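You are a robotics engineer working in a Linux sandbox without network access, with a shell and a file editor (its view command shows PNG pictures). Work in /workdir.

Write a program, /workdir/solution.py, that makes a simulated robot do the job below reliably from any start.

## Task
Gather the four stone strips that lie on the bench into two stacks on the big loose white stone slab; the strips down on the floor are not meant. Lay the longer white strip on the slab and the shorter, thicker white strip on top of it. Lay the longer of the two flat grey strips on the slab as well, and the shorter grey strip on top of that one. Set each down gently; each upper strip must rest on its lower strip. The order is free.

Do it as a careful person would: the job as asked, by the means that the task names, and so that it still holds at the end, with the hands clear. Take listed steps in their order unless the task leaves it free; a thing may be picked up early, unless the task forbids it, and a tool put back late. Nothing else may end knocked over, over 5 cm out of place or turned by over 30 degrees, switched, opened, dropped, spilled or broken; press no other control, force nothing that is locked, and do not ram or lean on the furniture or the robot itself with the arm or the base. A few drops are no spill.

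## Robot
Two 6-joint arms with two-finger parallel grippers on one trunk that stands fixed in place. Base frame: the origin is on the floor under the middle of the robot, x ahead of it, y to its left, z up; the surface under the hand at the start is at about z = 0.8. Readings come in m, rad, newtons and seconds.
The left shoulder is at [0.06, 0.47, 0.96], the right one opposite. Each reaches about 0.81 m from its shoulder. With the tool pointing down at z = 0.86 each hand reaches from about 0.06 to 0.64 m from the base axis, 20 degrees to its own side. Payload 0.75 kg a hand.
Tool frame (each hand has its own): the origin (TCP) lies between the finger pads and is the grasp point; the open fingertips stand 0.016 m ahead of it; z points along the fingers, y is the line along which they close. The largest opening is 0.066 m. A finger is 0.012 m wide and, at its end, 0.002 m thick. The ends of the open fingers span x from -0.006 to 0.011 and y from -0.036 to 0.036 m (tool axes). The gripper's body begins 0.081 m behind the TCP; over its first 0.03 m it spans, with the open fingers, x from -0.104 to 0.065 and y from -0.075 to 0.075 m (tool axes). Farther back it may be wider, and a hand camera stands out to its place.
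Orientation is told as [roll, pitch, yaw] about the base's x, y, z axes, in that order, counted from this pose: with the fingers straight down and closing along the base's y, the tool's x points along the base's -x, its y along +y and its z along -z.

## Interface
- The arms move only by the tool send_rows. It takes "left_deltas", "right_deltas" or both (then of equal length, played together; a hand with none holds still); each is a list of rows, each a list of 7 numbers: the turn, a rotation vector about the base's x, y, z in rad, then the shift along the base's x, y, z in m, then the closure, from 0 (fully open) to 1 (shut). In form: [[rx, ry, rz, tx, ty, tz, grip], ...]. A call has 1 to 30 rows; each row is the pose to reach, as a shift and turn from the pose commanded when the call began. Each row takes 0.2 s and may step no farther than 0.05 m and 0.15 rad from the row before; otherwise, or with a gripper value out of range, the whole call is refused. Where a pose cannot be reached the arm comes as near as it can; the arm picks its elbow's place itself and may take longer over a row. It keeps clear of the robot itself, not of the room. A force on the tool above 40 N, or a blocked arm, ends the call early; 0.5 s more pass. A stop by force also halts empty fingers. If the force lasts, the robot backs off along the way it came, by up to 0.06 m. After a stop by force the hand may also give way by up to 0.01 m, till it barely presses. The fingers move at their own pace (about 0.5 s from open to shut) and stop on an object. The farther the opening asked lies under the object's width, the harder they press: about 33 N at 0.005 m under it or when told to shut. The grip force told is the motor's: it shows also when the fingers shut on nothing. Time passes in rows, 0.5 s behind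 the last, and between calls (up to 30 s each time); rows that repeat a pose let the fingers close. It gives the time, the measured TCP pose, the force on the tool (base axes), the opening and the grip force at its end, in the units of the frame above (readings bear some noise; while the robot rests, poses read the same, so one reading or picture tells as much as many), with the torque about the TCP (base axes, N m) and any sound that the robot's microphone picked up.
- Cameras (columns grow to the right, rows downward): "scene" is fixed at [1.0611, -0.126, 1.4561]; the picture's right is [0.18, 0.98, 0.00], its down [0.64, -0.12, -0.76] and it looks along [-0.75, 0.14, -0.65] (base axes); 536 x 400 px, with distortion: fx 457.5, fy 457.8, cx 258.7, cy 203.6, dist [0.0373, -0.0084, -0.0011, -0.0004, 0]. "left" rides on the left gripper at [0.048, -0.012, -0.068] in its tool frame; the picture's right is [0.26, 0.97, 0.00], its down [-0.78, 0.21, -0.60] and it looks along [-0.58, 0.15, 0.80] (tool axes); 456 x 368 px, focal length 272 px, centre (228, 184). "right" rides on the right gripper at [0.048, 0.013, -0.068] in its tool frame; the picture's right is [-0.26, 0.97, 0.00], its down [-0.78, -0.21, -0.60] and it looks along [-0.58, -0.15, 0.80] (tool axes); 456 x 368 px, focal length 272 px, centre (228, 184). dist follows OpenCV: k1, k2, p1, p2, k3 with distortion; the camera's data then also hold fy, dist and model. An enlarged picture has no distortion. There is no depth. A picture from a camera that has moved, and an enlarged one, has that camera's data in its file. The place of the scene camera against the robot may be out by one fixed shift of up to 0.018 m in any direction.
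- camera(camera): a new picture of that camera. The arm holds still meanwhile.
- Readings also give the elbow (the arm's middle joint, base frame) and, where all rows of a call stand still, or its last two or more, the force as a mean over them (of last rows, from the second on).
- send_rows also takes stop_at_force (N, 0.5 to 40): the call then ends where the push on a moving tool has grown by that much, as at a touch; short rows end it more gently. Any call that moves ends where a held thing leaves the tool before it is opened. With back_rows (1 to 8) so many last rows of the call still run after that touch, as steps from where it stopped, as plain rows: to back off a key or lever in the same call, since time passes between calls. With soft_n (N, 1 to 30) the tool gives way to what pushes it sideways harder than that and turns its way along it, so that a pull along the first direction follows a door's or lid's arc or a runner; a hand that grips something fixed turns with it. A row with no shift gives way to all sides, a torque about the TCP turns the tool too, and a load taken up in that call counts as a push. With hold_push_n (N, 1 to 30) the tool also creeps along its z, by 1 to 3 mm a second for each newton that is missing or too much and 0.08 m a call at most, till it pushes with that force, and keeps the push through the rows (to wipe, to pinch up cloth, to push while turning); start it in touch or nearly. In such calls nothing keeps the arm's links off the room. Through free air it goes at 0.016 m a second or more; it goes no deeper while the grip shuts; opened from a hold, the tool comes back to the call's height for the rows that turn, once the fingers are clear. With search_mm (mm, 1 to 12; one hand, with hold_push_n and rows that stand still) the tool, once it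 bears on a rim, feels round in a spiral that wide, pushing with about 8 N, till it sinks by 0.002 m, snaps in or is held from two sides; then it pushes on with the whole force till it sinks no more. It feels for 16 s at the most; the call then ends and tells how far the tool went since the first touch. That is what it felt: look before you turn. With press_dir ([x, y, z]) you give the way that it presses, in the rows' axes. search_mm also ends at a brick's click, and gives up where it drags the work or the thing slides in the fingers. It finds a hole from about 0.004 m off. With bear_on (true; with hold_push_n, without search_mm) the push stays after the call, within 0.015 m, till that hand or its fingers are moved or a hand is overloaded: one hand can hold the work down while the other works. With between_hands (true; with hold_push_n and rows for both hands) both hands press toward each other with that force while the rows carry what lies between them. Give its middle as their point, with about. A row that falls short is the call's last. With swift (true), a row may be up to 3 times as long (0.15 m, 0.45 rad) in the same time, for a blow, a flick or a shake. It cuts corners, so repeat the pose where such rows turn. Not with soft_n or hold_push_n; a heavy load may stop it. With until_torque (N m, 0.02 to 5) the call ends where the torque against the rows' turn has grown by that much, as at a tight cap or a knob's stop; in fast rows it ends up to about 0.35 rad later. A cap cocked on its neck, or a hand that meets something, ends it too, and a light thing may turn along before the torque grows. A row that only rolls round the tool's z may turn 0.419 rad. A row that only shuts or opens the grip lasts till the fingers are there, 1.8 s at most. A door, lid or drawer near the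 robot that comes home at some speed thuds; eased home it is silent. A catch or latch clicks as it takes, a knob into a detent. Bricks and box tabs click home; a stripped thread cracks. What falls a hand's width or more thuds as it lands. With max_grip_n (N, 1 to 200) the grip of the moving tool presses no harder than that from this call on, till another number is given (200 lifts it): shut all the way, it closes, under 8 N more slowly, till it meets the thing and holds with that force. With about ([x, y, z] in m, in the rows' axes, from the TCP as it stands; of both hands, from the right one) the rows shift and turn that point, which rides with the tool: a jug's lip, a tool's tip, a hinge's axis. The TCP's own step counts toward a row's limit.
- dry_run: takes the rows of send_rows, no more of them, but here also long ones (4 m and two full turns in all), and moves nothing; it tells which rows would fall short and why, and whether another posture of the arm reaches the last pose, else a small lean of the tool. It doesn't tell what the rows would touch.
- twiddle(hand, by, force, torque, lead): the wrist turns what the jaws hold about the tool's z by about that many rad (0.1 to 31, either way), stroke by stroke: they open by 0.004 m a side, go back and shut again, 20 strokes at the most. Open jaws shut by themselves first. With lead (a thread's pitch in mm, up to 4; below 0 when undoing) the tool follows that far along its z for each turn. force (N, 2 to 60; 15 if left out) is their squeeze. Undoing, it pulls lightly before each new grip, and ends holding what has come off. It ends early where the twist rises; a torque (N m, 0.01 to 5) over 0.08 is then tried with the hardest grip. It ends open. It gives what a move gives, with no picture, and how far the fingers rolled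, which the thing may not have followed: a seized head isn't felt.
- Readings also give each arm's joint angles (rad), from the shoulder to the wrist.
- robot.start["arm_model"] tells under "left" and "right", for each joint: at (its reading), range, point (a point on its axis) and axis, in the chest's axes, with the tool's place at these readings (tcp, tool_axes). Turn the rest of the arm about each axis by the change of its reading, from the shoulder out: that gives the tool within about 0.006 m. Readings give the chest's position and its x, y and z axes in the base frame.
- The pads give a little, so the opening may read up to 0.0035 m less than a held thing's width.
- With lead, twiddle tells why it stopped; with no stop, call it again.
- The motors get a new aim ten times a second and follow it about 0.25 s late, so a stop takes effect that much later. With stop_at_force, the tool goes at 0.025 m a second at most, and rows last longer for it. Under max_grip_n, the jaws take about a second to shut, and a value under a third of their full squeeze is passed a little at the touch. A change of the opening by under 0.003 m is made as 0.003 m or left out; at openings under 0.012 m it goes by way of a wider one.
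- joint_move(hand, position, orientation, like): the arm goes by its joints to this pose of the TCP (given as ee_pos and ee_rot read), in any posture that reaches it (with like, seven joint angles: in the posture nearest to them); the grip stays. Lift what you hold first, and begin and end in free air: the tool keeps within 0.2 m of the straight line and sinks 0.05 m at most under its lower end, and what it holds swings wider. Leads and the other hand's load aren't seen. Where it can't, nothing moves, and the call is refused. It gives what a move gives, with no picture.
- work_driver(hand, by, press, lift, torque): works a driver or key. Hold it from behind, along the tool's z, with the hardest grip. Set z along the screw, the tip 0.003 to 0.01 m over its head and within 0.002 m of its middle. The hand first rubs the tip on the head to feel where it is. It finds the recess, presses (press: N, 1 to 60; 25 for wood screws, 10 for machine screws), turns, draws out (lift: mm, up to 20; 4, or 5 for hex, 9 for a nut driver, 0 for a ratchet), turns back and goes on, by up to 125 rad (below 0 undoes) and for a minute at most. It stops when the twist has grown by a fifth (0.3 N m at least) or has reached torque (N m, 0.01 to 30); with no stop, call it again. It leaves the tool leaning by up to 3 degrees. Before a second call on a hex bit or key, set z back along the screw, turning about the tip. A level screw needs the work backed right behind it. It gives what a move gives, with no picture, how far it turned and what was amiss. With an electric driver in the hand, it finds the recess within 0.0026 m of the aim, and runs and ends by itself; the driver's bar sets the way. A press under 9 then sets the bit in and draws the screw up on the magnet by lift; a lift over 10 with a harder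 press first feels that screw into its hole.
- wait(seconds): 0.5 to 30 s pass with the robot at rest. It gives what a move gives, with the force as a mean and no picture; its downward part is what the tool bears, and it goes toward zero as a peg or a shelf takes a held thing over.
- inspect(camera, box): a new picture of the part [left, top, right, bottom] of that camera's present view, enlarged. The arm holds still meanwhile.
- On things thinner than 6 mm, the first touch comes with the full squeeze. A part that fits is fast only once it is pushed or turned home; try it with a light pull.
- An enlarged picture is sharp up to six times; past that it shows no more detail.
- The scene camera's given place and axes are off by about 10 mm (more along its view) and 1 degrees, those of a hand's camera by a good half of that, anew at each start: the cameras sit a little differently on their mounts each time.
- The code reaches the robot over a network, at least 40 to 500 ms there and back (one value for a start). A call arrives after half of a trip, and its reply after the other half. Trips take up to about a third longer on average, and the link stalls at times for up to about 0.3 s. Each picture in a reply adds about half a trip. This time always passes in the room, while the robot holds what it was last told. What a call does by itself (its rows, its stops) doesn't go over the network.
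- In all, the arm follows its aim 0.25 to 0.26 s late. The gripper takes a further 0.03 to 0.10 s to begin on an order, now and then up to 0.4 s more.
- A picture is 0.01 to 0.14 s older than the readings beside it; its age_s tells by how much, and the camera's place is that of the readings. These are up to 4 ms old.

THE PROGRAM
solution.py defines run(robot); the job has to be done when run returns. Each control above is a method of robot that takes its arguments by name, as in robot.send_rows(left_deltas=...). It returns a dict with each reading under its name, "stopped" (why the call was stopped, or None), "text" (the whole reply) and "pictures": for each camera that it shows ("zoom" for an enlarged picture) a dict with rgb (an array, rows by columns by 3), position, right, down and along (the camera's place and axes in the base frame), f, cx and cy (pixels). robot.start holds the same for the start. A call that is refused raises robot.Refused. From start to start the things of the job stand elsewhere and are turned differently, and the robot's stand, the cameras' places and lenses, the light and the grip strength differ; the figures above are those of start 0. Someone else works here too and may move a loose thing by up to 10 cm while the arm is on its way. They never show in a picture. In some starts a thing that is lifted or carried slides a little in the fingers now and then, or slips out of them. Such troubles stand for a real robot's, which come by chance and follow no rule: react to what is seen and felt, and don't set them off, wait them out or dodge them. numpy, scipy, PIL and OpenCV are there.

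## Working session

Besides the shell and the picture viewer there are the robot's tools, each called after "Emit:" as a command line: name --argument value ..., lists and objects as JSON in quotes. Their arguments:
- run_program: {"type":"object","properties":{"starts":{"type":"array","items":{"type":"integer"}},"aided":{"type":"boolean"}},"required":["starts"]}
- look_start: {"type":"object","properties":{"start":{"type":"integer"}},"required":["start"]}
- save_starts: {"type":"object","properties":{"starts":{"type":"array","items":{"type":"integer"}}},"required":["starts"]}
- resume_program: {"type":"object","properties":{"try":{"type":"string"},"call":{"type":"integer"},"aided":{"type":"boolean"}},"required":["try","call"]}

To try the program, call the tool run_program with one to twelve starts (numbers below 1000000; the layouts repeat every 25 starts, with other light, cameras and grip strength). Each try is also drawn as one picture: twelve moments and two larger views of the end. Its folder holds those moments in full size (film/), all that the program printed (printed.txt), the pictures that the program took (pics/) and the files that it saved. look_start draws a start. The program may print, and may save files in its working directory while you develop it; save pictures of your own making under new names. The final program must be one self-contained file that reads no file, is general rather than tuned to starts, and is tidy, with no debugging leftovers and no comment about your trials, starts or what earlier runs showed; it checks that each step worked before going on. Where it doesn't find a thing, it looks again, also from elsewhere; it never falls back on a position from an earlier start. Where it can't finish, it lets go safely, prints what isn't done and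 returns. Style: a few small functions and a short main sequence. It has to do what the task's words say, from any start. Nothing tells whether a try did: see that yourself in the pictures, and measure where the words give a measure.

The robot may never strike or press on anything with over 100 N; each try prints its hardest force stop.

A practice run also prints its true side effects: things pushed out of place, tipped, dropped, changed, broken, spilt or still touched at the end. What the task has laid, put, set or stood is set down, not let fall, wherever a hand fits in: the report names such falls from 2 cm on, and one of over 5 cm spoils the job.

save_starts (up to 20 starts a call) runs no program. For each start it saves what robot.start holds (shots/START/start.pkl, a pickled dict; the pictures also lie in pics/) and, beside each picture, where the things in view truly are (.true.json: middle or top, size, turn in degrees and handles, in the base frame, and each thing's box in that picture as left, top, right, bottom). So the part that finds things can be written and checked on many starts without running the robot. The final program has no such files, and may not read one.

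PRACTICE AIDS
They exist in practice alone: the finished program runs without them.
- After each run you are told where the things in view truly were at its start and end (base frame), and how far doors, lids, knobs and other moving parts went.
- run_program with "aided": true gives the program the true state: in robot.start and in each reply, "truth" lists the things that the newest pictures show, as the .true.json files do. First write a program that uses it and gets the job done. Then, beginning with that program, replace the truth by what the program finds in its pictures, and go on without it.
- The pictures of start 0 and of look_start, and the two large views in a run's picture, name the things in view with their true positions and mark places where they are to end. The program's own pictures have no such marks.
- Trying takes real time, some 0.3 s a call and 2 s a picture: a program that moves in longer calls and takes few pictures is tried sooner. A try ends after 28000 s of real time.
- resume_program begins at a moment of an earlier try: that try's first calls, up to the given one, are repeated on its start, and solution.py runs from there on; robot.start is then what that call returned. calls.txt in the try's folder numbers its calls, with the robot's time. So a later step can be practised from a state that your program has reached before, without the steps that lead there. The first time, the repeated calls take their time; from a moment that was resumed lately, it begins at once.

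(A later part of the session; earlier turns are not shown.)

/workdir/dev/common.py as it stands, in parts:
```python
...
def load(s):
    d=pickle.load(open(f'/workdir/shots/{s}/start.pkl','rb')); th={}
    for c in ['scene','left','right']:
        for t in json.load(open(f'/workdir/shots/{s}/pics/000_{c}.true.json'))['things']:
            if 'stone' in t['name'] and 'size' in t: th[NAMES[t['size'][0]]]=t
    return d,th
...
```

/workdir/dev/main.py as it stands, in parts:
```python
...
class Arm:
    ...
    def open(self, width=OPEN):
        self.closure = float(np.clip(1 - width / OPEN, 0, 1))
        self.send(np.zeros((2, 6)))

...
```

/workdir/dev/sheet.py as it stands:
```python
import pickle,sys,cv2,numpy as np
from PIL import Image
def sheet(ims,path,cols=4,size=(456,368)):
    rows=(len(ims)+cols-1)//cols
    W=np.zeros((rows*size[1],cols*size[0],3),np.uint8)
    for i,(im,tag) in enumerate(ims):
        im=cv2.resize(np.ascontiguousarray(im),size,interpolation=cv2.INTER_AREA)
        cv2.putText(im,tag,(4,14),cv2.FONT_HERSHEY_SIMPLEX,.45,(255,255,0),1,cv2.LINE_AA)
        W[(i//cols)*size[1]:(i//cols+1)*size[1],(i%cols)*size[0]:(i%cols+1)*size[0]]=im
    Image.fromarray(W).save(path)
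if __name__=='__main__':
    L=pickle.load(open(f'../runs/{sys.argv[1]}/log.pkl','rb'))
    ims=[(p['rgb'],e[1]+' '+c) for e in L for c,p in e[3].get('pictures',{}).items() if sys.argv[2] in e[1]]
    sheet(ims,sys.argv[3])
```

```bash
cd /workdir/dev && cat > show.py <<'E'
# show.py RUN [filter|ids] : sheet of fits with the fitted outlines
import pickle,sys,cv2,numpy as np
from sheet import sheet
def overlay(f,hull=None,gamma=.75):
    v=f['view']; im=(255*(v['rgb']/255.)**gamma).astype(np.uint8); m=np.unpackbits(v['mask'])[:im.shape[0]*im.shape[1]].reshape(im.shape[:2])
    im[m==0]=im[m==0]//2+np.uint8([0,40,0])
    H=f['hull'] if hull is None else hull; n=5 if f['parts'][0]=='slab' else 4
    for k in range(len(H)//n):
        X=H[k*n:k*n+n]; Y=np.concatenate([np.linspace(a,b,30) for a,b in zip(X,np.roll(X,-1,0))]); u=(Y-v['eye'])@v['matrix'].T; ok=u[:,2]>.01; uv=u[:,:2]/np.maximum(u[:,2:],.01)
        for i,(a,b,o) in enumerate(zip(uv[:-1],uv[1:],ok[:-1]&ok[1:])):
            if o and i%2==0 and np.abs(a).max()<2000 and np.abs(b).max()<2000: cv2.line(im,tuple(np.int32(a*16)),tuple(np.int32(b*16)),(255,0,0) if k%2 else (0,200,255),1,cv2.LINE_AA,4)
    return im
def fits(run): return pickle.load(open(f'/workdir/runs/{run}/log.pkl','rb'))[1]
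if __name__=='__main__':
    ims=[]
    for run in sys.argv[1].split(','):
        for i,f in enumerate(fits(run)):
            if any((a.isdigit() and int(a)==i) or (not a.isdigit() and a in f['where']) for a in sys.argv[2:]):
                ims.append((overlay(f),f"{run[9:]}#{i} {f['where'][:14]} {f['parts'][-1]} {f['score']:.2f}/{f['share']:.2f}"))
    print(len(ims)); sheet(ims[:20],'/tmp/a.png',4)
E
head -75 ../runs/005_start0/printed.txt | cut -c1-200; python show.py 005_start0 pick bring
```

```text
  1 left park.go                      tip [0.2299 0.3002 1.0352] yaw -0.1 err [-11.  -9.  -2.] [-0.1  0.2  5.2] F [  7.6 -10.4   4.8] w 0.066 
  4 right park.go                      tip [ 0.2298 -0.2994  1.0353] yaw 0.1 err [12. -9.  2.] [-0.2  0.6  5.3] F [ 8.3 10.6  4.2] w 0.066 
9 SURVEY {'slab': [0.49], 'long white': [0.48, 0.11, 0.48], 'short white': [0.46, 0.12, 0.46], 'long grey': [0.48, 0.48, 0.09], 'short grey': [0.14, 0.44, 0.08]}
      slab         [ 0.4425 -0.0471  0.8   ] 170.2 truth [0.444, -0.022, 0.807] 169.0 tilt 0
      long white   [0.4348 0.1901 0.8   ] 7.0 truth [0.441, 0.219, 0.81] 6.0 tilt 0
      short white  [0.5111 0.2814 0.8   ] 8.0 truth [0.522, 0.31, 0.815] 7.0 tilt 0
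      long grey    [ 0.4687 -0.2688  0.8   ] 11.2 truth [0.466, -0.249, 0.806] 10.0 tilt 0
      short grey   [ 0.3999 -0.3651  0.8   ] 3.7 truth [0.394, -0.345, 0.806] -177.0 tilt 0
=== PICK long grey
 10 right pick.overview.go             tip [ 0.3192 -0.2992  0.9901] yaw 11.1 err [-2. 10. -1.] [-1.9 -1.3  0.1] F [-11.9  -7.5  -4.3] w 0.066 
   fit#13 pick.locate ['long grey'] [ 0.469  -0.2511  0.8   ] yaw 12.5 score 0.45/1.00 tilt [-0.  -1.5] 0.2s
 14 right pick.go                      tip [ 0.4646 -0.2539  0.833 ] yaw 12.7 err [-2.  9.  4.] [-4.4 -2.8 -4. ] F [-15.3  -6.5   2.1] w 0.058 
 15 right pick.go                      tip [ 0.4708 -0.251   0.8364] yaw 12.6 err [ 4. -4.  3.] [ 1.9  0.1 -0.6] F [-17.6  -8.8  -0.2] w 0.058 
   fit#14 pick.locate ['long grey'] [ 0.4718 -0.2499  0.8   ] yaw 13.0 score 0.28/0.63 tilt [ 0.  -1.3] 0.2s
 18 right pick.feel_down               tip [ 0.4712 -0.2497  0.8113] yaw 13.4 err [ 0. -1.  7.] [-0.6  0.2 -1.7] F [3.4 2.5 5.9] w 0.058 
 19 right pick.feel_down               tip [ 0.4706 -0.2499  0.8003] yaw 13.4 err [ 3. -2.  7.] [-1.2  0.1 25.3] F [-1.2 -0.3  2. ] w 0.058 stopped in rowose now lies on the row's line
 20 right pick.feel_down               tip [ 0.4726 -0.249   0.8002] yaw 12.0 err [  3.  -4. -18.] [0.8 0.9 3.9] F [-25.2 -12.6  11.9] w 0.0582 
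      TRUTH long grey [0.468, -0.253, 0.806] 10.0 tilt 1 [0.8, 0.812]
    grip Grip(name='long grey', lean=np.float64(0.0), hang=np.float64(0.00018523206167253559)) offset [0.0003 0.0177 0.    ] mount [-0.0054  0.0006 -0.004 ]
      TRUTH long grey [0.462, -0.249, 0.828] 11.0 tilt 2 [0.819, 0.837]
 22 right bring.carry.go               tip [ 0.4691 -0.2478  0.821 ] yaw 13.5 err [-2. 19.  9.] [ -2.7   2.1 -12.2] F [  0.2  -2.  -13. ] w 0.0336 
      TRUTH long grey [0.463, -0.25, 0.839] 11.0 tilt 1 [0.831, 0.847]
 23 right bring.carry.go               tip [ 0.4695 -0.2492  0.8323] yaw 13.3 err [-0.  9.  5.] [-2.3  0.7 -0.9] F [ 10.7   6.2 -11.3] w 0.0336 
      TRUTH long grey [0.452, -0.211, 0.845] 11.0 tilt 1 [0.838, 0.852]
 24 right bring.carry.go               tip [ 0.4593 -0.2097  0.8386] yaw 12.9 err [ 3. -8. -2.] [2.  0.8 5.4] F [-17.3 -11.   -2.5] w 0.0336 
      TRUTH long grey [0.437, -0.173, 0.842] 9.0 tilt 1 [0.835, 0.849]
 25 right bring.carry.go               tip [ 0.4443 -0.172   0.8352] yaw 11.6 err [-6. -4.  3.] [ 1.5 -0.9  2. ] F [-16.3 -13.6  -2.9] w 0.0336 
      TRUTH long grey [0.421, -0.132, 0.841] 7.0 tilt 1 [0.833, 0.849]
 26 right bring.carry.go               tip [ 0.4285 -0.1315  0.8336] yaw 8.9 err [ 0. -3. -3.] [0.1 0.2 0.4] F [-16.9 -16.1  -3.4] w 0.0336 
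      TRUTH long grey [0.407, -0.092, 0.841] 5.0 tilt 1 [0.833, 0.849]
 27 right bring.carry.go               tip [ 0.4142 -0.0917  0.8332] yaw 6.6 err [-4. -2. -2.] [0.2 0.5 0. ] F [-17.  -18.1  -4. ] w 0.0336 
   fit#15 bring.find_slab.locate ['slab'] [ 0.4407 -0.0476  0.8   ] yaw 170.4 score 0.27/0.58 tilt [-0.1 -0.1] 0.4s
 29 right set_down.go                  tip [ 0.4145 -0.0917  0.8333] yaw 6.4 err [-5. -3. -6.] [0.5 0.5 0.1] F [ 8.1 11.3 -5.3] w 0.0336 
      TRUTH long grey [0.406, -0.093, 0.834] 5.0 tilt 2 [0.825, 0.844]
 30 right set_down.feel_down           tip [ 0.4134 -0.0926  0.8263] yaw 6.6 err [ 1.  5. -2.] [-0.5 -0.4 -1.9] F [-1.9 -0.7  2.2] w 0.0336 
 31 right set_down.feel_down           tip [ 0.4138 -0.0933  0.8254] yaw 6.5 err [-2.  2. -3.] [-0.2 -1.1 35.2] F [-6.1 -5.2 -3. ] w 0.0336 stopped in rowose now lies on the row's line
      TRUTH long grey [0.405, -0.095, 0.824] 4.0 tilt 1 [0.815, 0.834]
 32 right set_down.feel_down           tip [ 0.4123 -0.0942  0.8167] yaw 6.6 err [-3.  5. -2.] [-1.6 -2.  -4.7] F [2.4 1.5 3.7] w 0.0336 
      TRUTH long grey [0.404, -0.095, 0.821] 4.0 tilt 1 [0.815, 0.828]
 33 right set_down.feel_down           tip [ 0.4119 -0.0944  0.8135] yaw 6.7 err [-5.  4.  0.] [-2.  -2.2 23.3] F [-2.4 -3.2 -0.9] w 0.0336 stopped in rowose now lies on the row's line
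 34 right set_down.feel_down           tip [ 0.4138 -0.093   0.8136] yaw 6.4 err [ 4.  0. -5.] [-0.2 -0.8  4.1] F [-15.2 -15.7  10.5] w 0.0336 
 36 right withdraw.rise                tip [ 0.4136 -0.0909  0.8633] yaw 6.8 err [-22.  12.   1.] [ -0.4  -2.1 -11. ] F [-2.8 -0.8 -9.1] w 0.0536 
 38 right withdraw.park.go             tip [ 0.2337 -0.2997  1.0437] yaw -0.3 err [ 12. -18.  -5.] [ 3.7  0.3 13.7] F [ 8.3 10.1  5.4] w 0.0656 
41 SURVEY {'slab': [0.46], 'long white': [0.48, 0.11, 0.48], 'short white': [0.46, 0.13, 0.46], 'long grey': [0.36, 0.37, 0.09], 'short grey': [0.14, 0.44, 0.08]}
      slab         [ 0.4428 -0.0469  0.8   ] 169.6 truth [0.444, -0.022, 0.807] 169.0 tilt 0
      long white   [0.435  0.1901 0.8   ] 7.1 truth [0.441, 0.219, 0.81] 6.0 tilt 0
      short white  [0.5119 0.2819 0.8   ] 8.9 truth [0.522, 0.31, 0.815] 7.0 tilt 0
      long grey    [ 0.4045 -0.1171  0.815 ] 4.9 truth [0.407, -0.093, 0.821] 4.0 tilt 0
      short grey   [ 0.3995 -0.3647  0.8   ] 3.0 truth [0.394, -0.345, 0.806] -177.0 tilt 0
=== PICK short grey
 42 right pick.overview.go             tip [ 0.2976 -0.3545  0.9901] yaw 3.1 err [-3. 14.  1.] [-1.8 -2.2  0.1] F [0.3 1.2 8.4] w 0.0656 
   fit#29 pick.locate ['short grey'] [ 0.399  -0.3514  0.8   ] yaw 5.1 score 0.47/1.00 tilt [ 0.3 -1.1] 0.1s
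 46 right pick.go                      tip [ 0.3973 -0.3531  0.837 ] yaw 5.1 err [6. 1. 1.] [-1.7 -1.7  0. ] F [-13.5  -3.3   2.4] w 0.0436 
   fit#30 pick.locate ['short grey'] [ 0.4014 -0.3466  0.8   ] yaw 5.7 score 0.31/0.69 tilt [-0.2 -0.5] 0.1s
 49 right pick.go                      tip [ 0.4018 -0.3478  0.8367] yaw 5.5 err [-0. -0. -4.] [ 0.4 -1.2 -0.3] F [-13.8  -6.    0. ] w 0.0436 
   fit#31 pick.locate ['short grey'] [ 0.405  -0.3467  0.8   ] yaw 5.8 score 0.31/0.69 tilt [-0.7  0.1] 0.1s
 52 right pick.feel_down               tip [ 0.4031 -0.3473  0.8115] yaw 6.4 err [-5.  9. 10.] [-1.9 -0.6 -1.5] F [1.2 1.  6.4] w 0.0436 
 53 right pick.feel_down               tip [ 0.4033 -0.3469  0.8004] yaw 6.2 err [-2.  6.  6.] [-1.7 -0.3 25.4] F [1.4 0.7 3.3] w 0.0436 stopped in rowose now lies on the row's line
 54 right pick.feel_down               tip [ 0.4039 -0.3469  0.8002] yaw 5.6 err [-4.  2. -4.] [-1.1 -0.2  3.8] F [-11.9  -2.8  22.6] w 0.044 
      TRUTH short grey [0.396, -0.353, 0.806] -179.0 tilt 1 [0.8, 0.812]
    grip Grip(name='short grey', lean=np.float64(0.0), hang=np.float64(0.00020615999556261588)) offset [-0.0004  0.0133  0.    ] mount [-0.0054  0.0006 -0.004 ]
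      TRUTH short grey [0.396, -0.34, 0.829] -177.0 tilt 2 [0.823, 0.836]
 56 right bring.carry.go               tip [ 0.406  -0.3396  0.823 ] yaw 6.7 err [ 7. -3. 15.] [ 1.   7.  -7.2] F [ -1.2  -1.6 -12.3] w 0.0192 
      TRUTH short grey [0.393, -0.343, 0.837] -177.0 tilt 2 [0.83, 0.845]
 57 right bring.carry.go               tip [ 0.4031 -0.3436  0.8312] yaw 6.5 err [ 1.  7. 11.] [-1.9  3.1  1. ] F [12.4  5.3 -7.7] w 0.0192 
      TRUTH short grey [0.394, -0.319, 0.806] -179.0 tilt 0 [0.8, 0.812]
 59 right withdraw.rise                tip [ 0.406  -0.2974  0.8877] yaw 6.2 err [0. 5. 2.] [ 0.3  0.7 -3.2] F [ -0.8  -0.2 -10.1] w 0.0 
 61 right withdraw.park.go             tip [ 0.2307 -0.3002  1.0309] yaw -0.1 err [ -0. -10.  -2.] [ 0.7 -0.2  0.9] F [ 2.7  0.9 -9.2] w 0.0656 
Setback: the short grey strip slipped out of the fingers.
   fit#39 survey.find_stack.locate ['long grey', 'short grey'] [ 0.374  -0.1184  0.815 ] yaw 4.6 score 0.15/1.00 tilt [0.1 0.5] 0.3s
64 SURVEY {'slab': [0.46], 'long white': [0.48, 0.11, 0.48], 'short white': [0.46, 0.13, 0.46], 'long grey+short grey': [0.15], 'short grey?': [0.15, 0.45, 0.09], 'long grey': [0.36, 0.37, 0.09], 'sho
      slab         [ 0.4428 -0.047   0.8   ] 169.7 truth [0.444, -0.022, 0.807] 169.0 tilt 0
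      long white   [0.4346 0.1902 0.8   ] 7.0 truth [0.441, 0.219, 0.81] 6.0 tilt 0
      short white  [0.5108 0.2813 0.8   ] 8.2 truth [0.522, 0.31, 0.815] 7.0 tilt 0
      long grey    [ 0.4046 -0.117   0.815 ] 4.9 truth [0.407, -0.093, 0.821] 4.0 tilt 0
17
```

View /tmp/a.png

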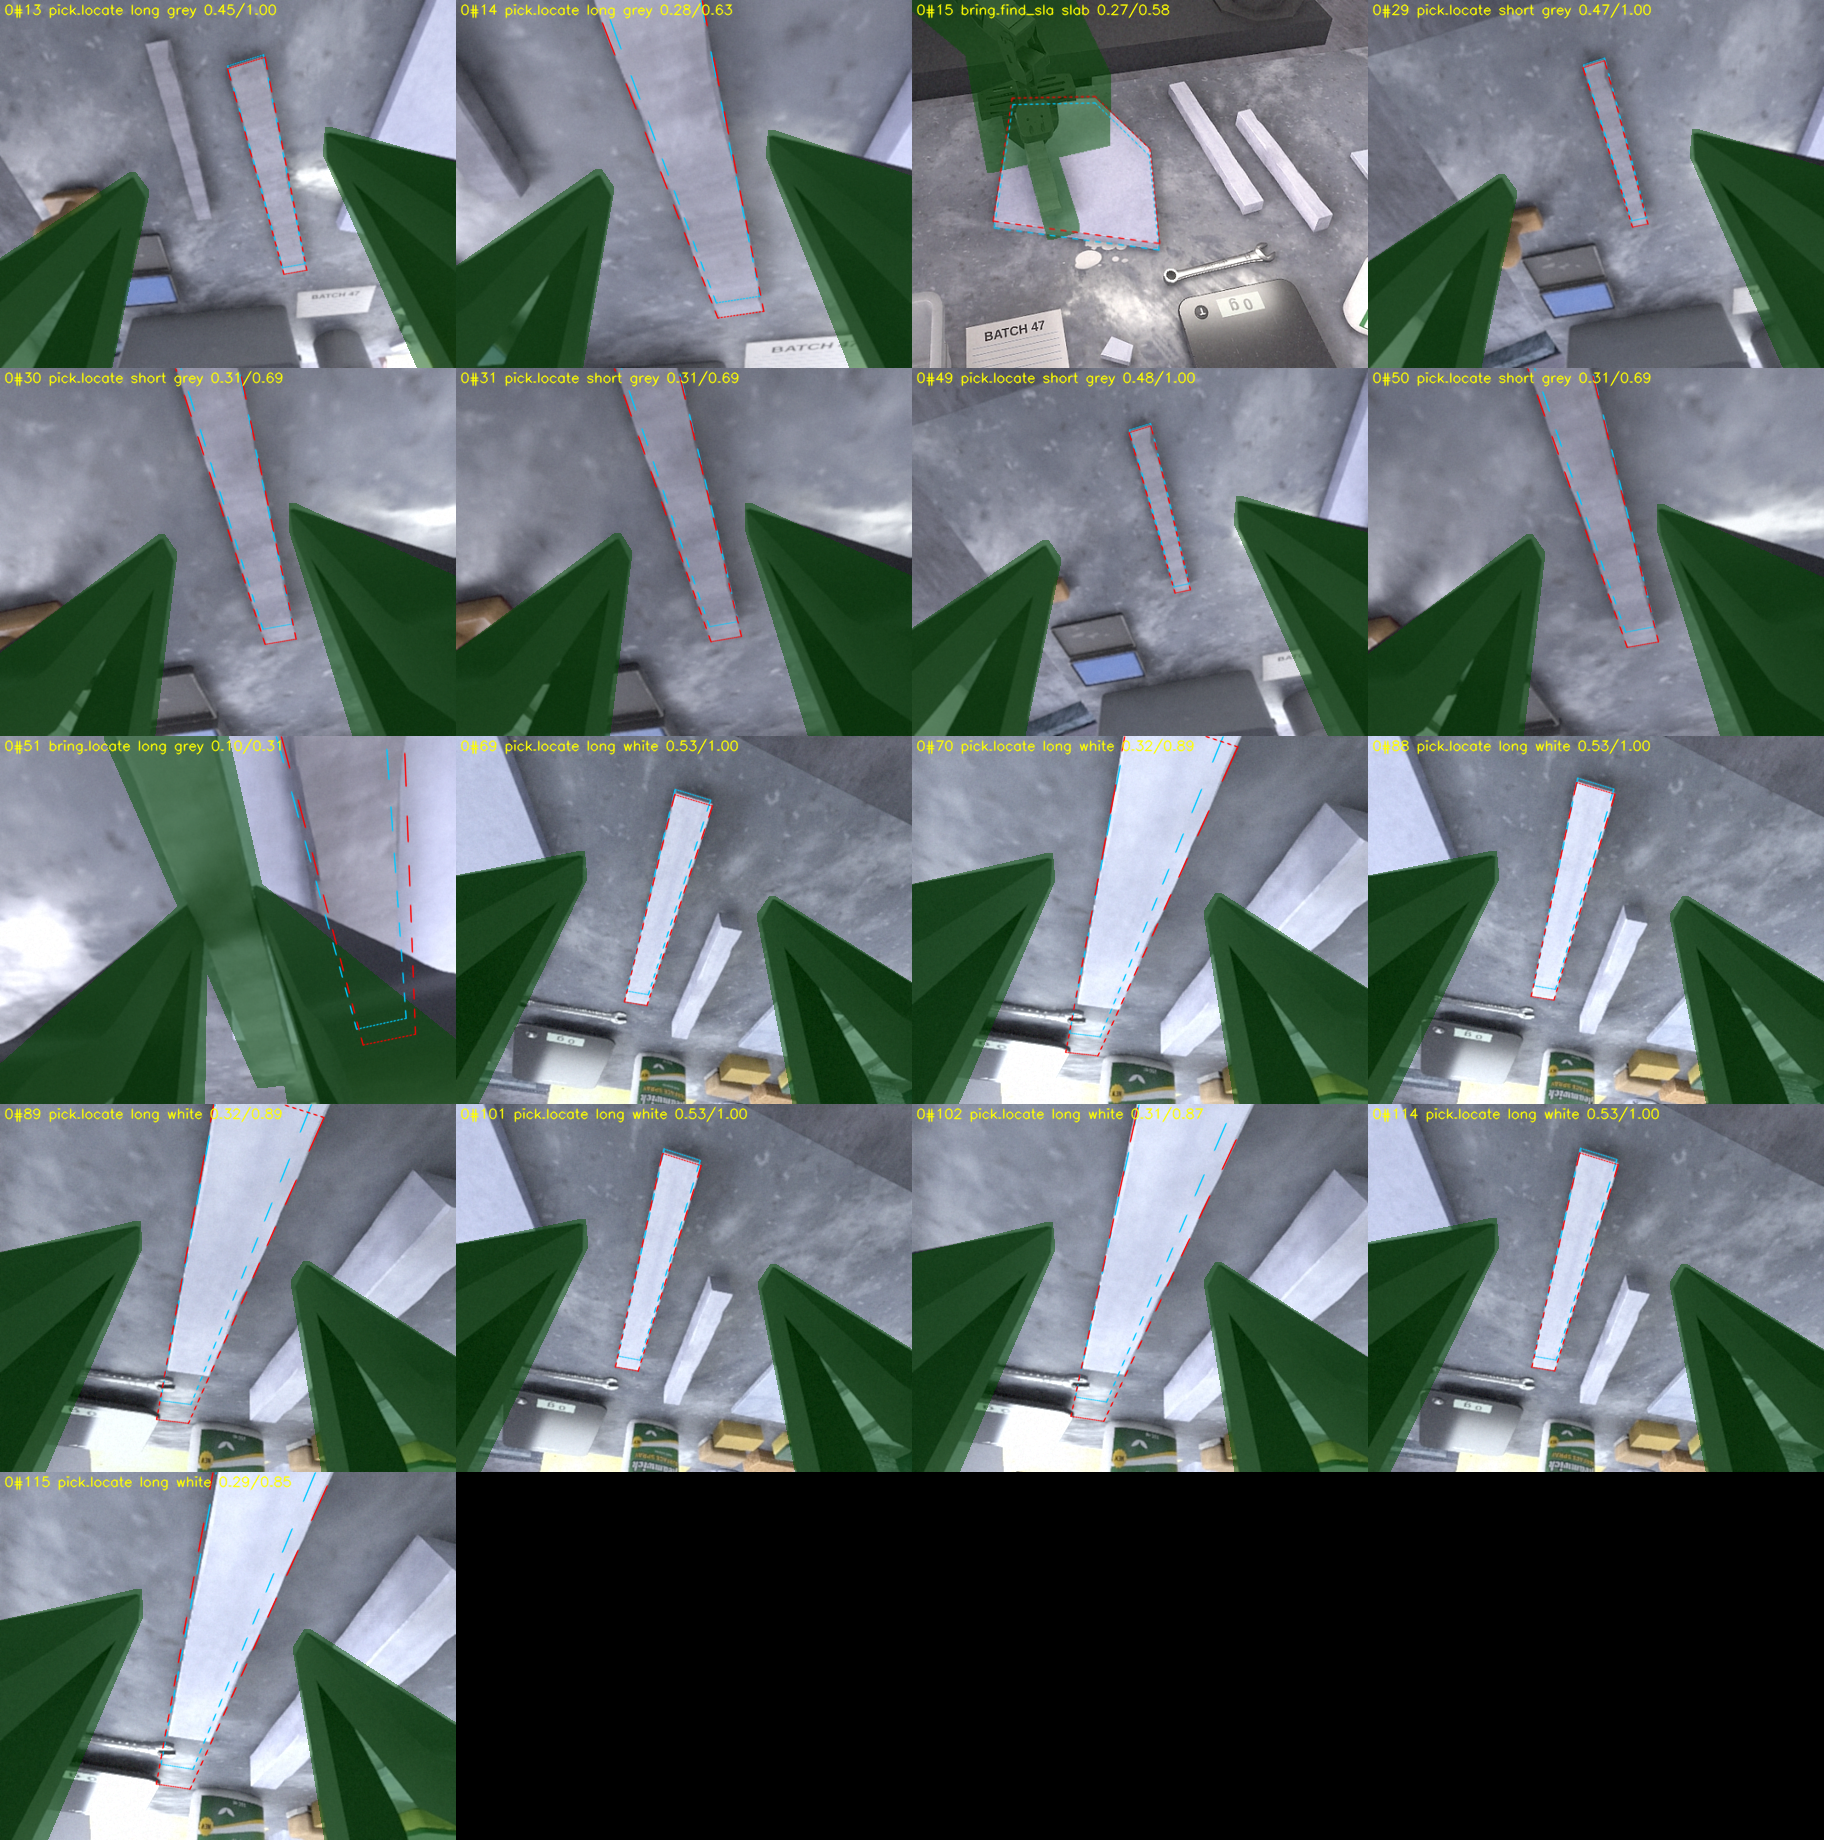

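```bash
cd /workdir/dev && grep -v "^      [sl]" ../runs/005_start16/printed.txt | cut -c1-190 | head -90; python show.py 005_start16 pick bring
```

```text
  1 left park.go                      tip [0.229  0.2982 1.0355] yaw 0.0 err [ -7. -10.  -0.] [-1.  -1.8  5.5] F [ 8.7 -7.2  3.4] w 0.0659 
  4 right park.go                      tip [ 0.2292 -0.2989  1.0366] yaw 0.1 err [11. -4.  2.] [-0.8  1.1  6.6] F [8.1 9.2 4.3] w 0.0659 
9 SURVEY {'slab': [0.5], 'long white': [0.51, 0.08, 0.52], 'short white': [0.11, 0.08, 0.48], 'long grey': [0.44, 0.39, 0.13], 'short grey': [0.33, 0.35, 0.15]}
=== PICK long grey
 10 right pick.overview.go             tip [ 0.4204 -0.1636  0.9843] yaw 2.8 err [-8. 16. -4.] [-0.4 -2.7 -5.7] F [-15.9 -13.4  -6.9] w 0.0659 
   fit#13 pick.locate ['long grey'] [ 0.5942 -0.1631  0.8   ] yaw 5.7 score 0.42/1.00 tilt [-1.1  3.2] 0.2s
 14 right pick.go                      tip [ 0.5933 -0.1657  0.8303] yaw 5.4 err [ 3. 17. -3.] [-3.7 -2.8 -6.7] F [-17.6 -11.8   1.9] w 0.058 
 15 right pick.go                      tip [ 0.5988 -0.1628  0.8367] yaw 5.5 err [ 1. -6. -3.] [ 1.9  0.  -0.3] F [-18.9 -13.7   1.2] w 0.058 
   fit#14 pick.locate ['long grey'] [ 0.6628 -0.1579  0.8   ] yaw 4.4 score 0.17/0.78 tilt [-2.4  3.2] 0.2s
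 18 right withdraw.rise                tip [ 0.5751 -0.1654  0.8849] yaw 5.7 err [-7.  4.  0.] [ 1.6 -0.2 -6.1] F [20.  13.4 -4. ] w 0.058 
 20 right withdraw.park.go             tip [ 0.2352 -0.2973  1.0479] yaw -0.6 err [  5. -31. -10.] [ 5.2  2.7 17.9] F [9.5 7.6 4.3] w 0.0659 
Setback: the long grey strip has been moved.
23 SURVEY {'slab': [0.5], 'long white': [0.51, 0.08, 0.52], 'short white': [0.1, 0.07, 0.48], 'long grey': [0.44, 0.39, 0.12], 'short grey': [0.33, 0.35, 0.15]}
=== PICK long grey
 24 right pick.overview.go             tip [ 0.4408 -0.1742  0.9813] yaw 2.6 err [-8. 21. -7.] [-3.3 -3.3 -8.7] F [-17.1 -12.   -6.5] w 0.0659 
   fit#28 pick.locate ['long grey'] [ 0.5923 -0.1655  0.8   ] yaw 5.7 score 0.43/1.00 tilt [-0.6  3.5] 0.2s
 28 right pick.go                      tip [ 0.5906 -0.1675  0.8349] yaw 5.4 err [ 4. 11. -3.] [-4.6 -2.2 -2.1] F [-15.5 -10.6   2.9] w 0.058 
 29 right pick.go                      tip [ 0.5975 -0.1652  0.8363] yaw 5.5 err [ 2. -6. -2.] [ 2.4  0.  -0.7] F [-19.7 -13.    1.2] w 0.058 
   fit#29 pick.locate ['long grey'] [ 0.6556 -0.159   0.8   ] yaw 5.7 score 0.15/0.76 tilt [-1.7  2.8] 0.2s
 32 right withdraw.rise                tip [ 0.574  -0.1661  0.8849] yaw 5.6 err [-7.  4. -1.] [ 1.7  1.6 -5.7] F [20.2 12.8 -3.3] w 0.058 
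 34 right withdraw.park.go             tip [ 0.2321 -0.2987  1.0473] yaw -0.2 err [  7. -28.  -4.] [ 2.1  1.3 17.3] F [9.6 8.2 5.1] w 0.0659 
Setback: the long grey strip has been moved.
37 SURVEY {'slab': [0.5], 'long white': [0.51, 0.08, 0.52], 'short white': [0.08, 0.07, 0.48], 'long grey': [0.44, 0.39, 0.12], 'short grey': [0.33, 0.35, 0.15]}
=== PICK long grey
 38 right pick.overview.go             tip [ 0.4407 -0.1741  0.9842] yaw 2.6 err [-6. 19. -7.] [-1.2 -0.8 -5.8] F [-17.  -12.9  -7.2] w 0.0659 
   fit#43 pick.locate ['long grey'] [ 0.5934 -0.1679  0.8   ] yaw 5.6 score 0.43/1.00 tilt [0.1 3.6] 0.2s
 42 right pick.go                      tip [ 0.5904 -0.1716  0.8289] yaw 6.0 err [-8. 21.  4.] [-5.8 -4.  -8.1] F [-17.8 -10.7   2. ] w 0.058 
 43 right pick.go                      tip [ 0.5972 -0.1671  0.8355] yaw 5.6 err [-3. -2. -1.] [ 0.9  0.4 -1.5] F [-10.8  -7.6   2.6] w 0.058 
   fit#44 pick.locate ['long grey'] [ 0.6518 -0.1601  0.8   ] yaw 5.2 score 0.15/0.75 tilt [-0.2  2.5] 0.2s
 46 right withdraw.rise                tip [ 0.5732 -0.1681  0.8834] yaw 5.7 err [-6.  4.  0.] [ 1.2  1.3 -6.4] F [20.6 12.6 -3.9] w 0.058 
 48 right withdraw.park.go             tip [ 0.234  -0.2982  1.0487] yaw -0.8 err [  7. -33. -14.] [ 4.   1.8 18.7] F [9.1 7.2 4.5] w 0.0659 
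Setback: the long grey strip has been moved.
51 SURVEY {'slab': [0.5], 'long white': [0.51, 0.08, 0.52], 'short white': [0.11, 0.07, 0.48], 'long grey': [0.44, 0.39, 0.13], 'short grey': [0.33, 0.35, 0.15]}
=== PICK long grey
 52 right pick.overview.go             tip [ 0.4406 -0.1776  0.984 ] yaw 2.8 err [-8. 21. -3.] [-2.6 -2.  -6. ] F [-17.  -11.7  -7. ] w 0.0659 
   fit#58 pick.locate ['long grey'] [ 0.589  -0.1651  0.8   ] yaw 5.7 score 0.43/1.00 tilt [-0.5  2.1] 0.2s
 56 right pick.go                      tip [ 0.5885 -0.1676  0.8298] yaw 5.7 err [-2. 15. -1.] [-3.3 -2.8 -7.2] F [-17.1 -11.    2.7] w 0.058 
 57 right pick.go                      tip [ 0.5928 -0.1631  0.837 ] yaw 5.6 err [-2. -4. -3.] [1.  1.7 0. ] F [-4.4 -4.  -7.6] w 0.058 
   fit#59 pick.locate ['long grey'] [ 0.6585 -0.1594  0.8   ] yaw 4.9 score 0.17/0.78 tilt [-1.1  2.3] 0.2s
 60 right withdraw.rise                tip [ 0.5688 -0.1634  0.8896] yaw 5.4 err [ 3.  4. -2.] [ 1.1  2.  -2.6] F [20.  12.9 -3. ] w 0.058 
 62 right withdraw.park.go             tip [ 0.2327 -0.2984  1.0457] yaw -0.5 err [  9. -27.  -9.] [ 2.7  1.6 15.7] F [8.7 8.  4.4] w 0.0659 
Setback: the long grey strip has been moved.
65 SURVEY {'slab': [0.5], 'long white': [0.51, 0.08, 0.52], 'short white': [0.11, 0.07, 0.48], 'long grey': [0.44, 0.39, 0.13], 'short grey': [0.33, 0.35, 0.15]}
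=== PICK long white
 66 left pick.overview.go             tip [0.3749 0.2963 0.987 ] yaw -3.5 err [-3.  8.  4.] [-1.1 -0.1 -3. ] F [-11.1   6.1  -4. ] w 0.0659 
   fit#73 pick.locate ['long white'] [0.5205 0.2922 0.8   ] yaw -5.1 score 0.53/1.00 tilt [0.2 1.2] 0.2s
 70 left pick.go                      tip [0.5176 0.2948 0.8408] yaw -4.6 err [-1. 11.  8.] [-2.9  2.7 -4.2] F [-16.1   5.5   1.3] w 0.058 
 71 left pick.go                      tip [0.5191 0.2941 0.8409] yaw -5.2 err [-1.  7. -2.] [-1.4  2.  -4.1] F [-13.5   5.8  -0.6] w 0.058 
   fit#74 pick.locate ['long white'] [0.531  0.2938 0.8   ] yaw -4.6 score 0.34/0.67 tilt [-0.5  1.6] 0.2s
 74 left pick.feel_down               tip [0.5324 0.2931 0.8138] yaw -4.8 err [-0. -5. -4.] [ 1.4 -0.6  0.8] F [-15.9   4.3   1.5] w 0.058 
 75 left pick.feel_down               tip [0.5334 0.2938 0.8126] yaw -4.8 err [ -1. -13.  -4.] [ 2.4  0.1 37.6] F [ 5.1 -0.4  0.4] w 0.058 stopped in rowose now lies on the row's line
 76 left pick.feel_down               tip [0.5307 0.2931 0.8066] yaw -4.6 err [-3.  4. -0.] [-0.3 -0.7 -2. ] F [-9.1  3.5  2.6] w 0.058 
 77 left pick.feel_down               tip [0.5286 0.2936 0.8014] yaw -4.6 err [-1. 12. -0.] [-2.4 -0.1 26.4] F [-3.7  1.3 -0.7] w 0.058 stopped in rowose now lies on the row's line
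 78 left pick.feel_down               tip [0.5273 0.2938 0.8006] yaw -4.9 err [ 3. 17. -6.] [-3.7  0.1  3.1] F [-8.1  2.4 13.6] w 0.0578 
      TRUTH long white [0.52, 0.289, 0.81] -4.0 tilt 0 [0.8, 0.82]
    grip Grip(name='long white', lean=np.float64(0.0), hang=np.float64(0.0005533414832207262)) offset [ 0.0143 -0.0069  0.    ] mount [-0.0069 -0.0005  0.0075]
      TRUTH long white [0.523, 0.295, 0.828] -4.0 tilt 1 [0.816, 0.841]
 80 left bring.carry.go               tip [0.5302 0.2964 0.8183] yaw -4.8 err [12. 24. -4.] [ -0.8   2.7 -15.3] F [  3.6  -1.5 -13.4] w 0.0336 
      TRUTH long white [0.525, 0.292, 0.845] -4.0 tilt 1 [0.832, 0.857]
 81 left bring.carry.go               tip [0.5326 0.2931 0.8349] yaw -4.7 err [-1. -7. -2.] [ 1.6 -0.6  1.3] F [ 20.   -6.5 -10.4] w 0.0336 
      TRUTH long white [0.516, 0.248, 0.85] -4.0 tilt 2 [0.835, 0.864]
 82 left bring.carry.go               tip [0.5245 0.2502 0.8402] yaw -4.5 err [ -7. -21.   2.] [ 3.6 -1.4  6.7] F [-17.9   8.9  -5.2] w 0.0336 
      TRUTH long white [0.503, 0.207, 0.844] 0.0 tilt 1 [0.832, 0.855]
 83 left bring.carry.go               tip [0.5115 0.2102 0.8342] yaw -0.1 err [ 7. -4. -3.] [0.5 0.8 0.6] F [-20.3  11.1  -4.9] w 0.0336 
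      TRUTH long white [0.492, 0.163, 0.844] 7.0 tilt 0 [0.833, 0.855]
 84 left bring.carry.go               tip [0.5004 0.1677 0.834 ] yaw 6.9 err [11.  1. -1.] [-0.5  0.4  0.4] F [-17.4  12.2  -3. ] w 0.0336 
      TRUTH long white [0.482, 0.118, 0.842] 15.0 tilt 1 [0.83, 0.853]
 85 left bring.carry.go               tip [0.4909 0.1238 0.832 ] yaw 14.2 err [ 8. -3.  5.] [ 0.1 -1.3 -1.6] F [-21.3  17.3  -6.4] w 0.0336 
   fit#75 bring.find_slab.locate ['slab'] [0.4847 0.087  0.8   ] yaw -12.8 score 0.29/0.60 tilt [0.2 0. ] 0.5s
 87 left set_down.go                  tip [0.4907 0.1231 0.8328] yaw 14.3 err [ 5. -1.  7.] [-0.2 -2.  -0.8] F [ 0.  -1.8 -8.6] w 0.0336 
      TRUTH long white [0.484, 0.12, 0.838] 14.0 tilt 1 [0.828, 0.849]
 88 left set_down.feel_down           tip [0.492  0.1255 0.8285] yaw 13.8 err [-6.  4. -2.] [ 1.2  0.4 -0. ] F [ 17.5 -14.4  -5.9] w 0.0336 
      TRUTH long white [0.481, 0.121, 0.834] 14.0 tilt 1 [0.822, 0.845]
 89 left set_down.feel_down           tip [0.4896 0.1272 0.8234] yaw 13.6 err [-0. 10. -6.] [-1.3  2.1 32.9] F [-13.4  10.9  -3.8] w 0.0336 stopped in rowose now lies on the row's line
      TRUTH long white [0.482, 0.121, 0.825] 14.0 tilt 1 [0.815, 0.835]
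 90 left set_down.feel_down           tip [0.4907 0.127  0.8153] yaw 13.7 err [ 1.  8. -4.] [-0.2  1.9 -4.1] F [-7.4  7.1  0.8] w 0.0336 
 91 left set_down.feel_down           tip [0.4908 0.127  0.8153] yaw 13.7 err [ 4.  6. -4.] [-0.1  1.9 24.8] F [-6.2  4.9 -2.2] w 0.0336 stopped in rowose now lies on the row's line
 92 left set_down.feel_down           tip [0.491  0.1271 0.8153] yaw 13.7 err [-0.  2. -4.] [0.1 2.  4. ] F [ 1.4 -0.1 14.4] w 0.0336 
 94 left withdraw.rise                tip [0.4913 0.1256 0.8649] yaw 13.6 err [ 5.  8. -0.] [  0.5  -1.2 -10.7] F [-0.4  0.5 -8.2] w 0.0538 
 96 left withdraw.park.go             tip [0.2353 0.2969 1.0485] yaw 0.3 err [-30. -21.   5.] [ 5.3 -3.1 18.5] F [ 9.  -6.   5.5] w 0.0657 
99 SURVEY {'slab': [0.48], 'long white': [0.46, 0.08, 0.47], 'short white': [0.16, 0.07, 0.47], 'long grey': [0.44, 0.39, 0.16], 'short grey': [0.33, 0.35, 0.15]}
=== PICK short white
100 left pick.overview.go             tip [0.3157 0.5253 0.9892] yaw -43.4 err [-12.  21.  -7.] [-2.3 -0.2 -0.8] F [-10.2  -4.2  -3.7] w 0.0657 
   fit#89 pick.locate ['short white'] [0.4033 0.4357 0.8   ] yaw -44.2 score 0.51/1.00 tilt [-0.1 -0.1] 0.2s
104 left pick.go                      tip [0.4018 0.4366 0.8537] yaw -44.0 err [4. 7. 3.] [-2.4  1.7 -1.3] F [-11.6   1.8   1.7] w 0.0498 
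   fit#90 pick.locate ['short white'] [0.4094 0.4394 0.8   ] yaw -43.9 score 0.32/0.68 tilt [0.7 0.5] 0.1s
107 left pick.go                      tip [0.4088 0.4392 0.8544] yaw -44.1 err [-1.  5. -4.] [-1.6  0.7 -0.6] F [-11.8  -0.9  -0.9] w 0.0498 
   fit#91 pick.locate ['short white'] [0.4129 0.4358 0.8   ] yaw -44.1 score 0.32/0.68 tilt [1.5 0.2] 0.1s
110 left pick.feel_down               tip [0.411  0.4353 0.8114] yaw -44.1 err [ 1.  8. -1.] [-2.8  0.4 -1.6] F [3.4 0.8 6. ] w 0.0498 
111 left pick.feel_down               tip [0.4087 0.4359 0.8007] yaw -44.4 err [ 4. 11. -6.] [-5.1  0.9 25.7] F [-3.3  1.8  2.1] w 0.05 stopped in rowose now lies on the row's line
17
```

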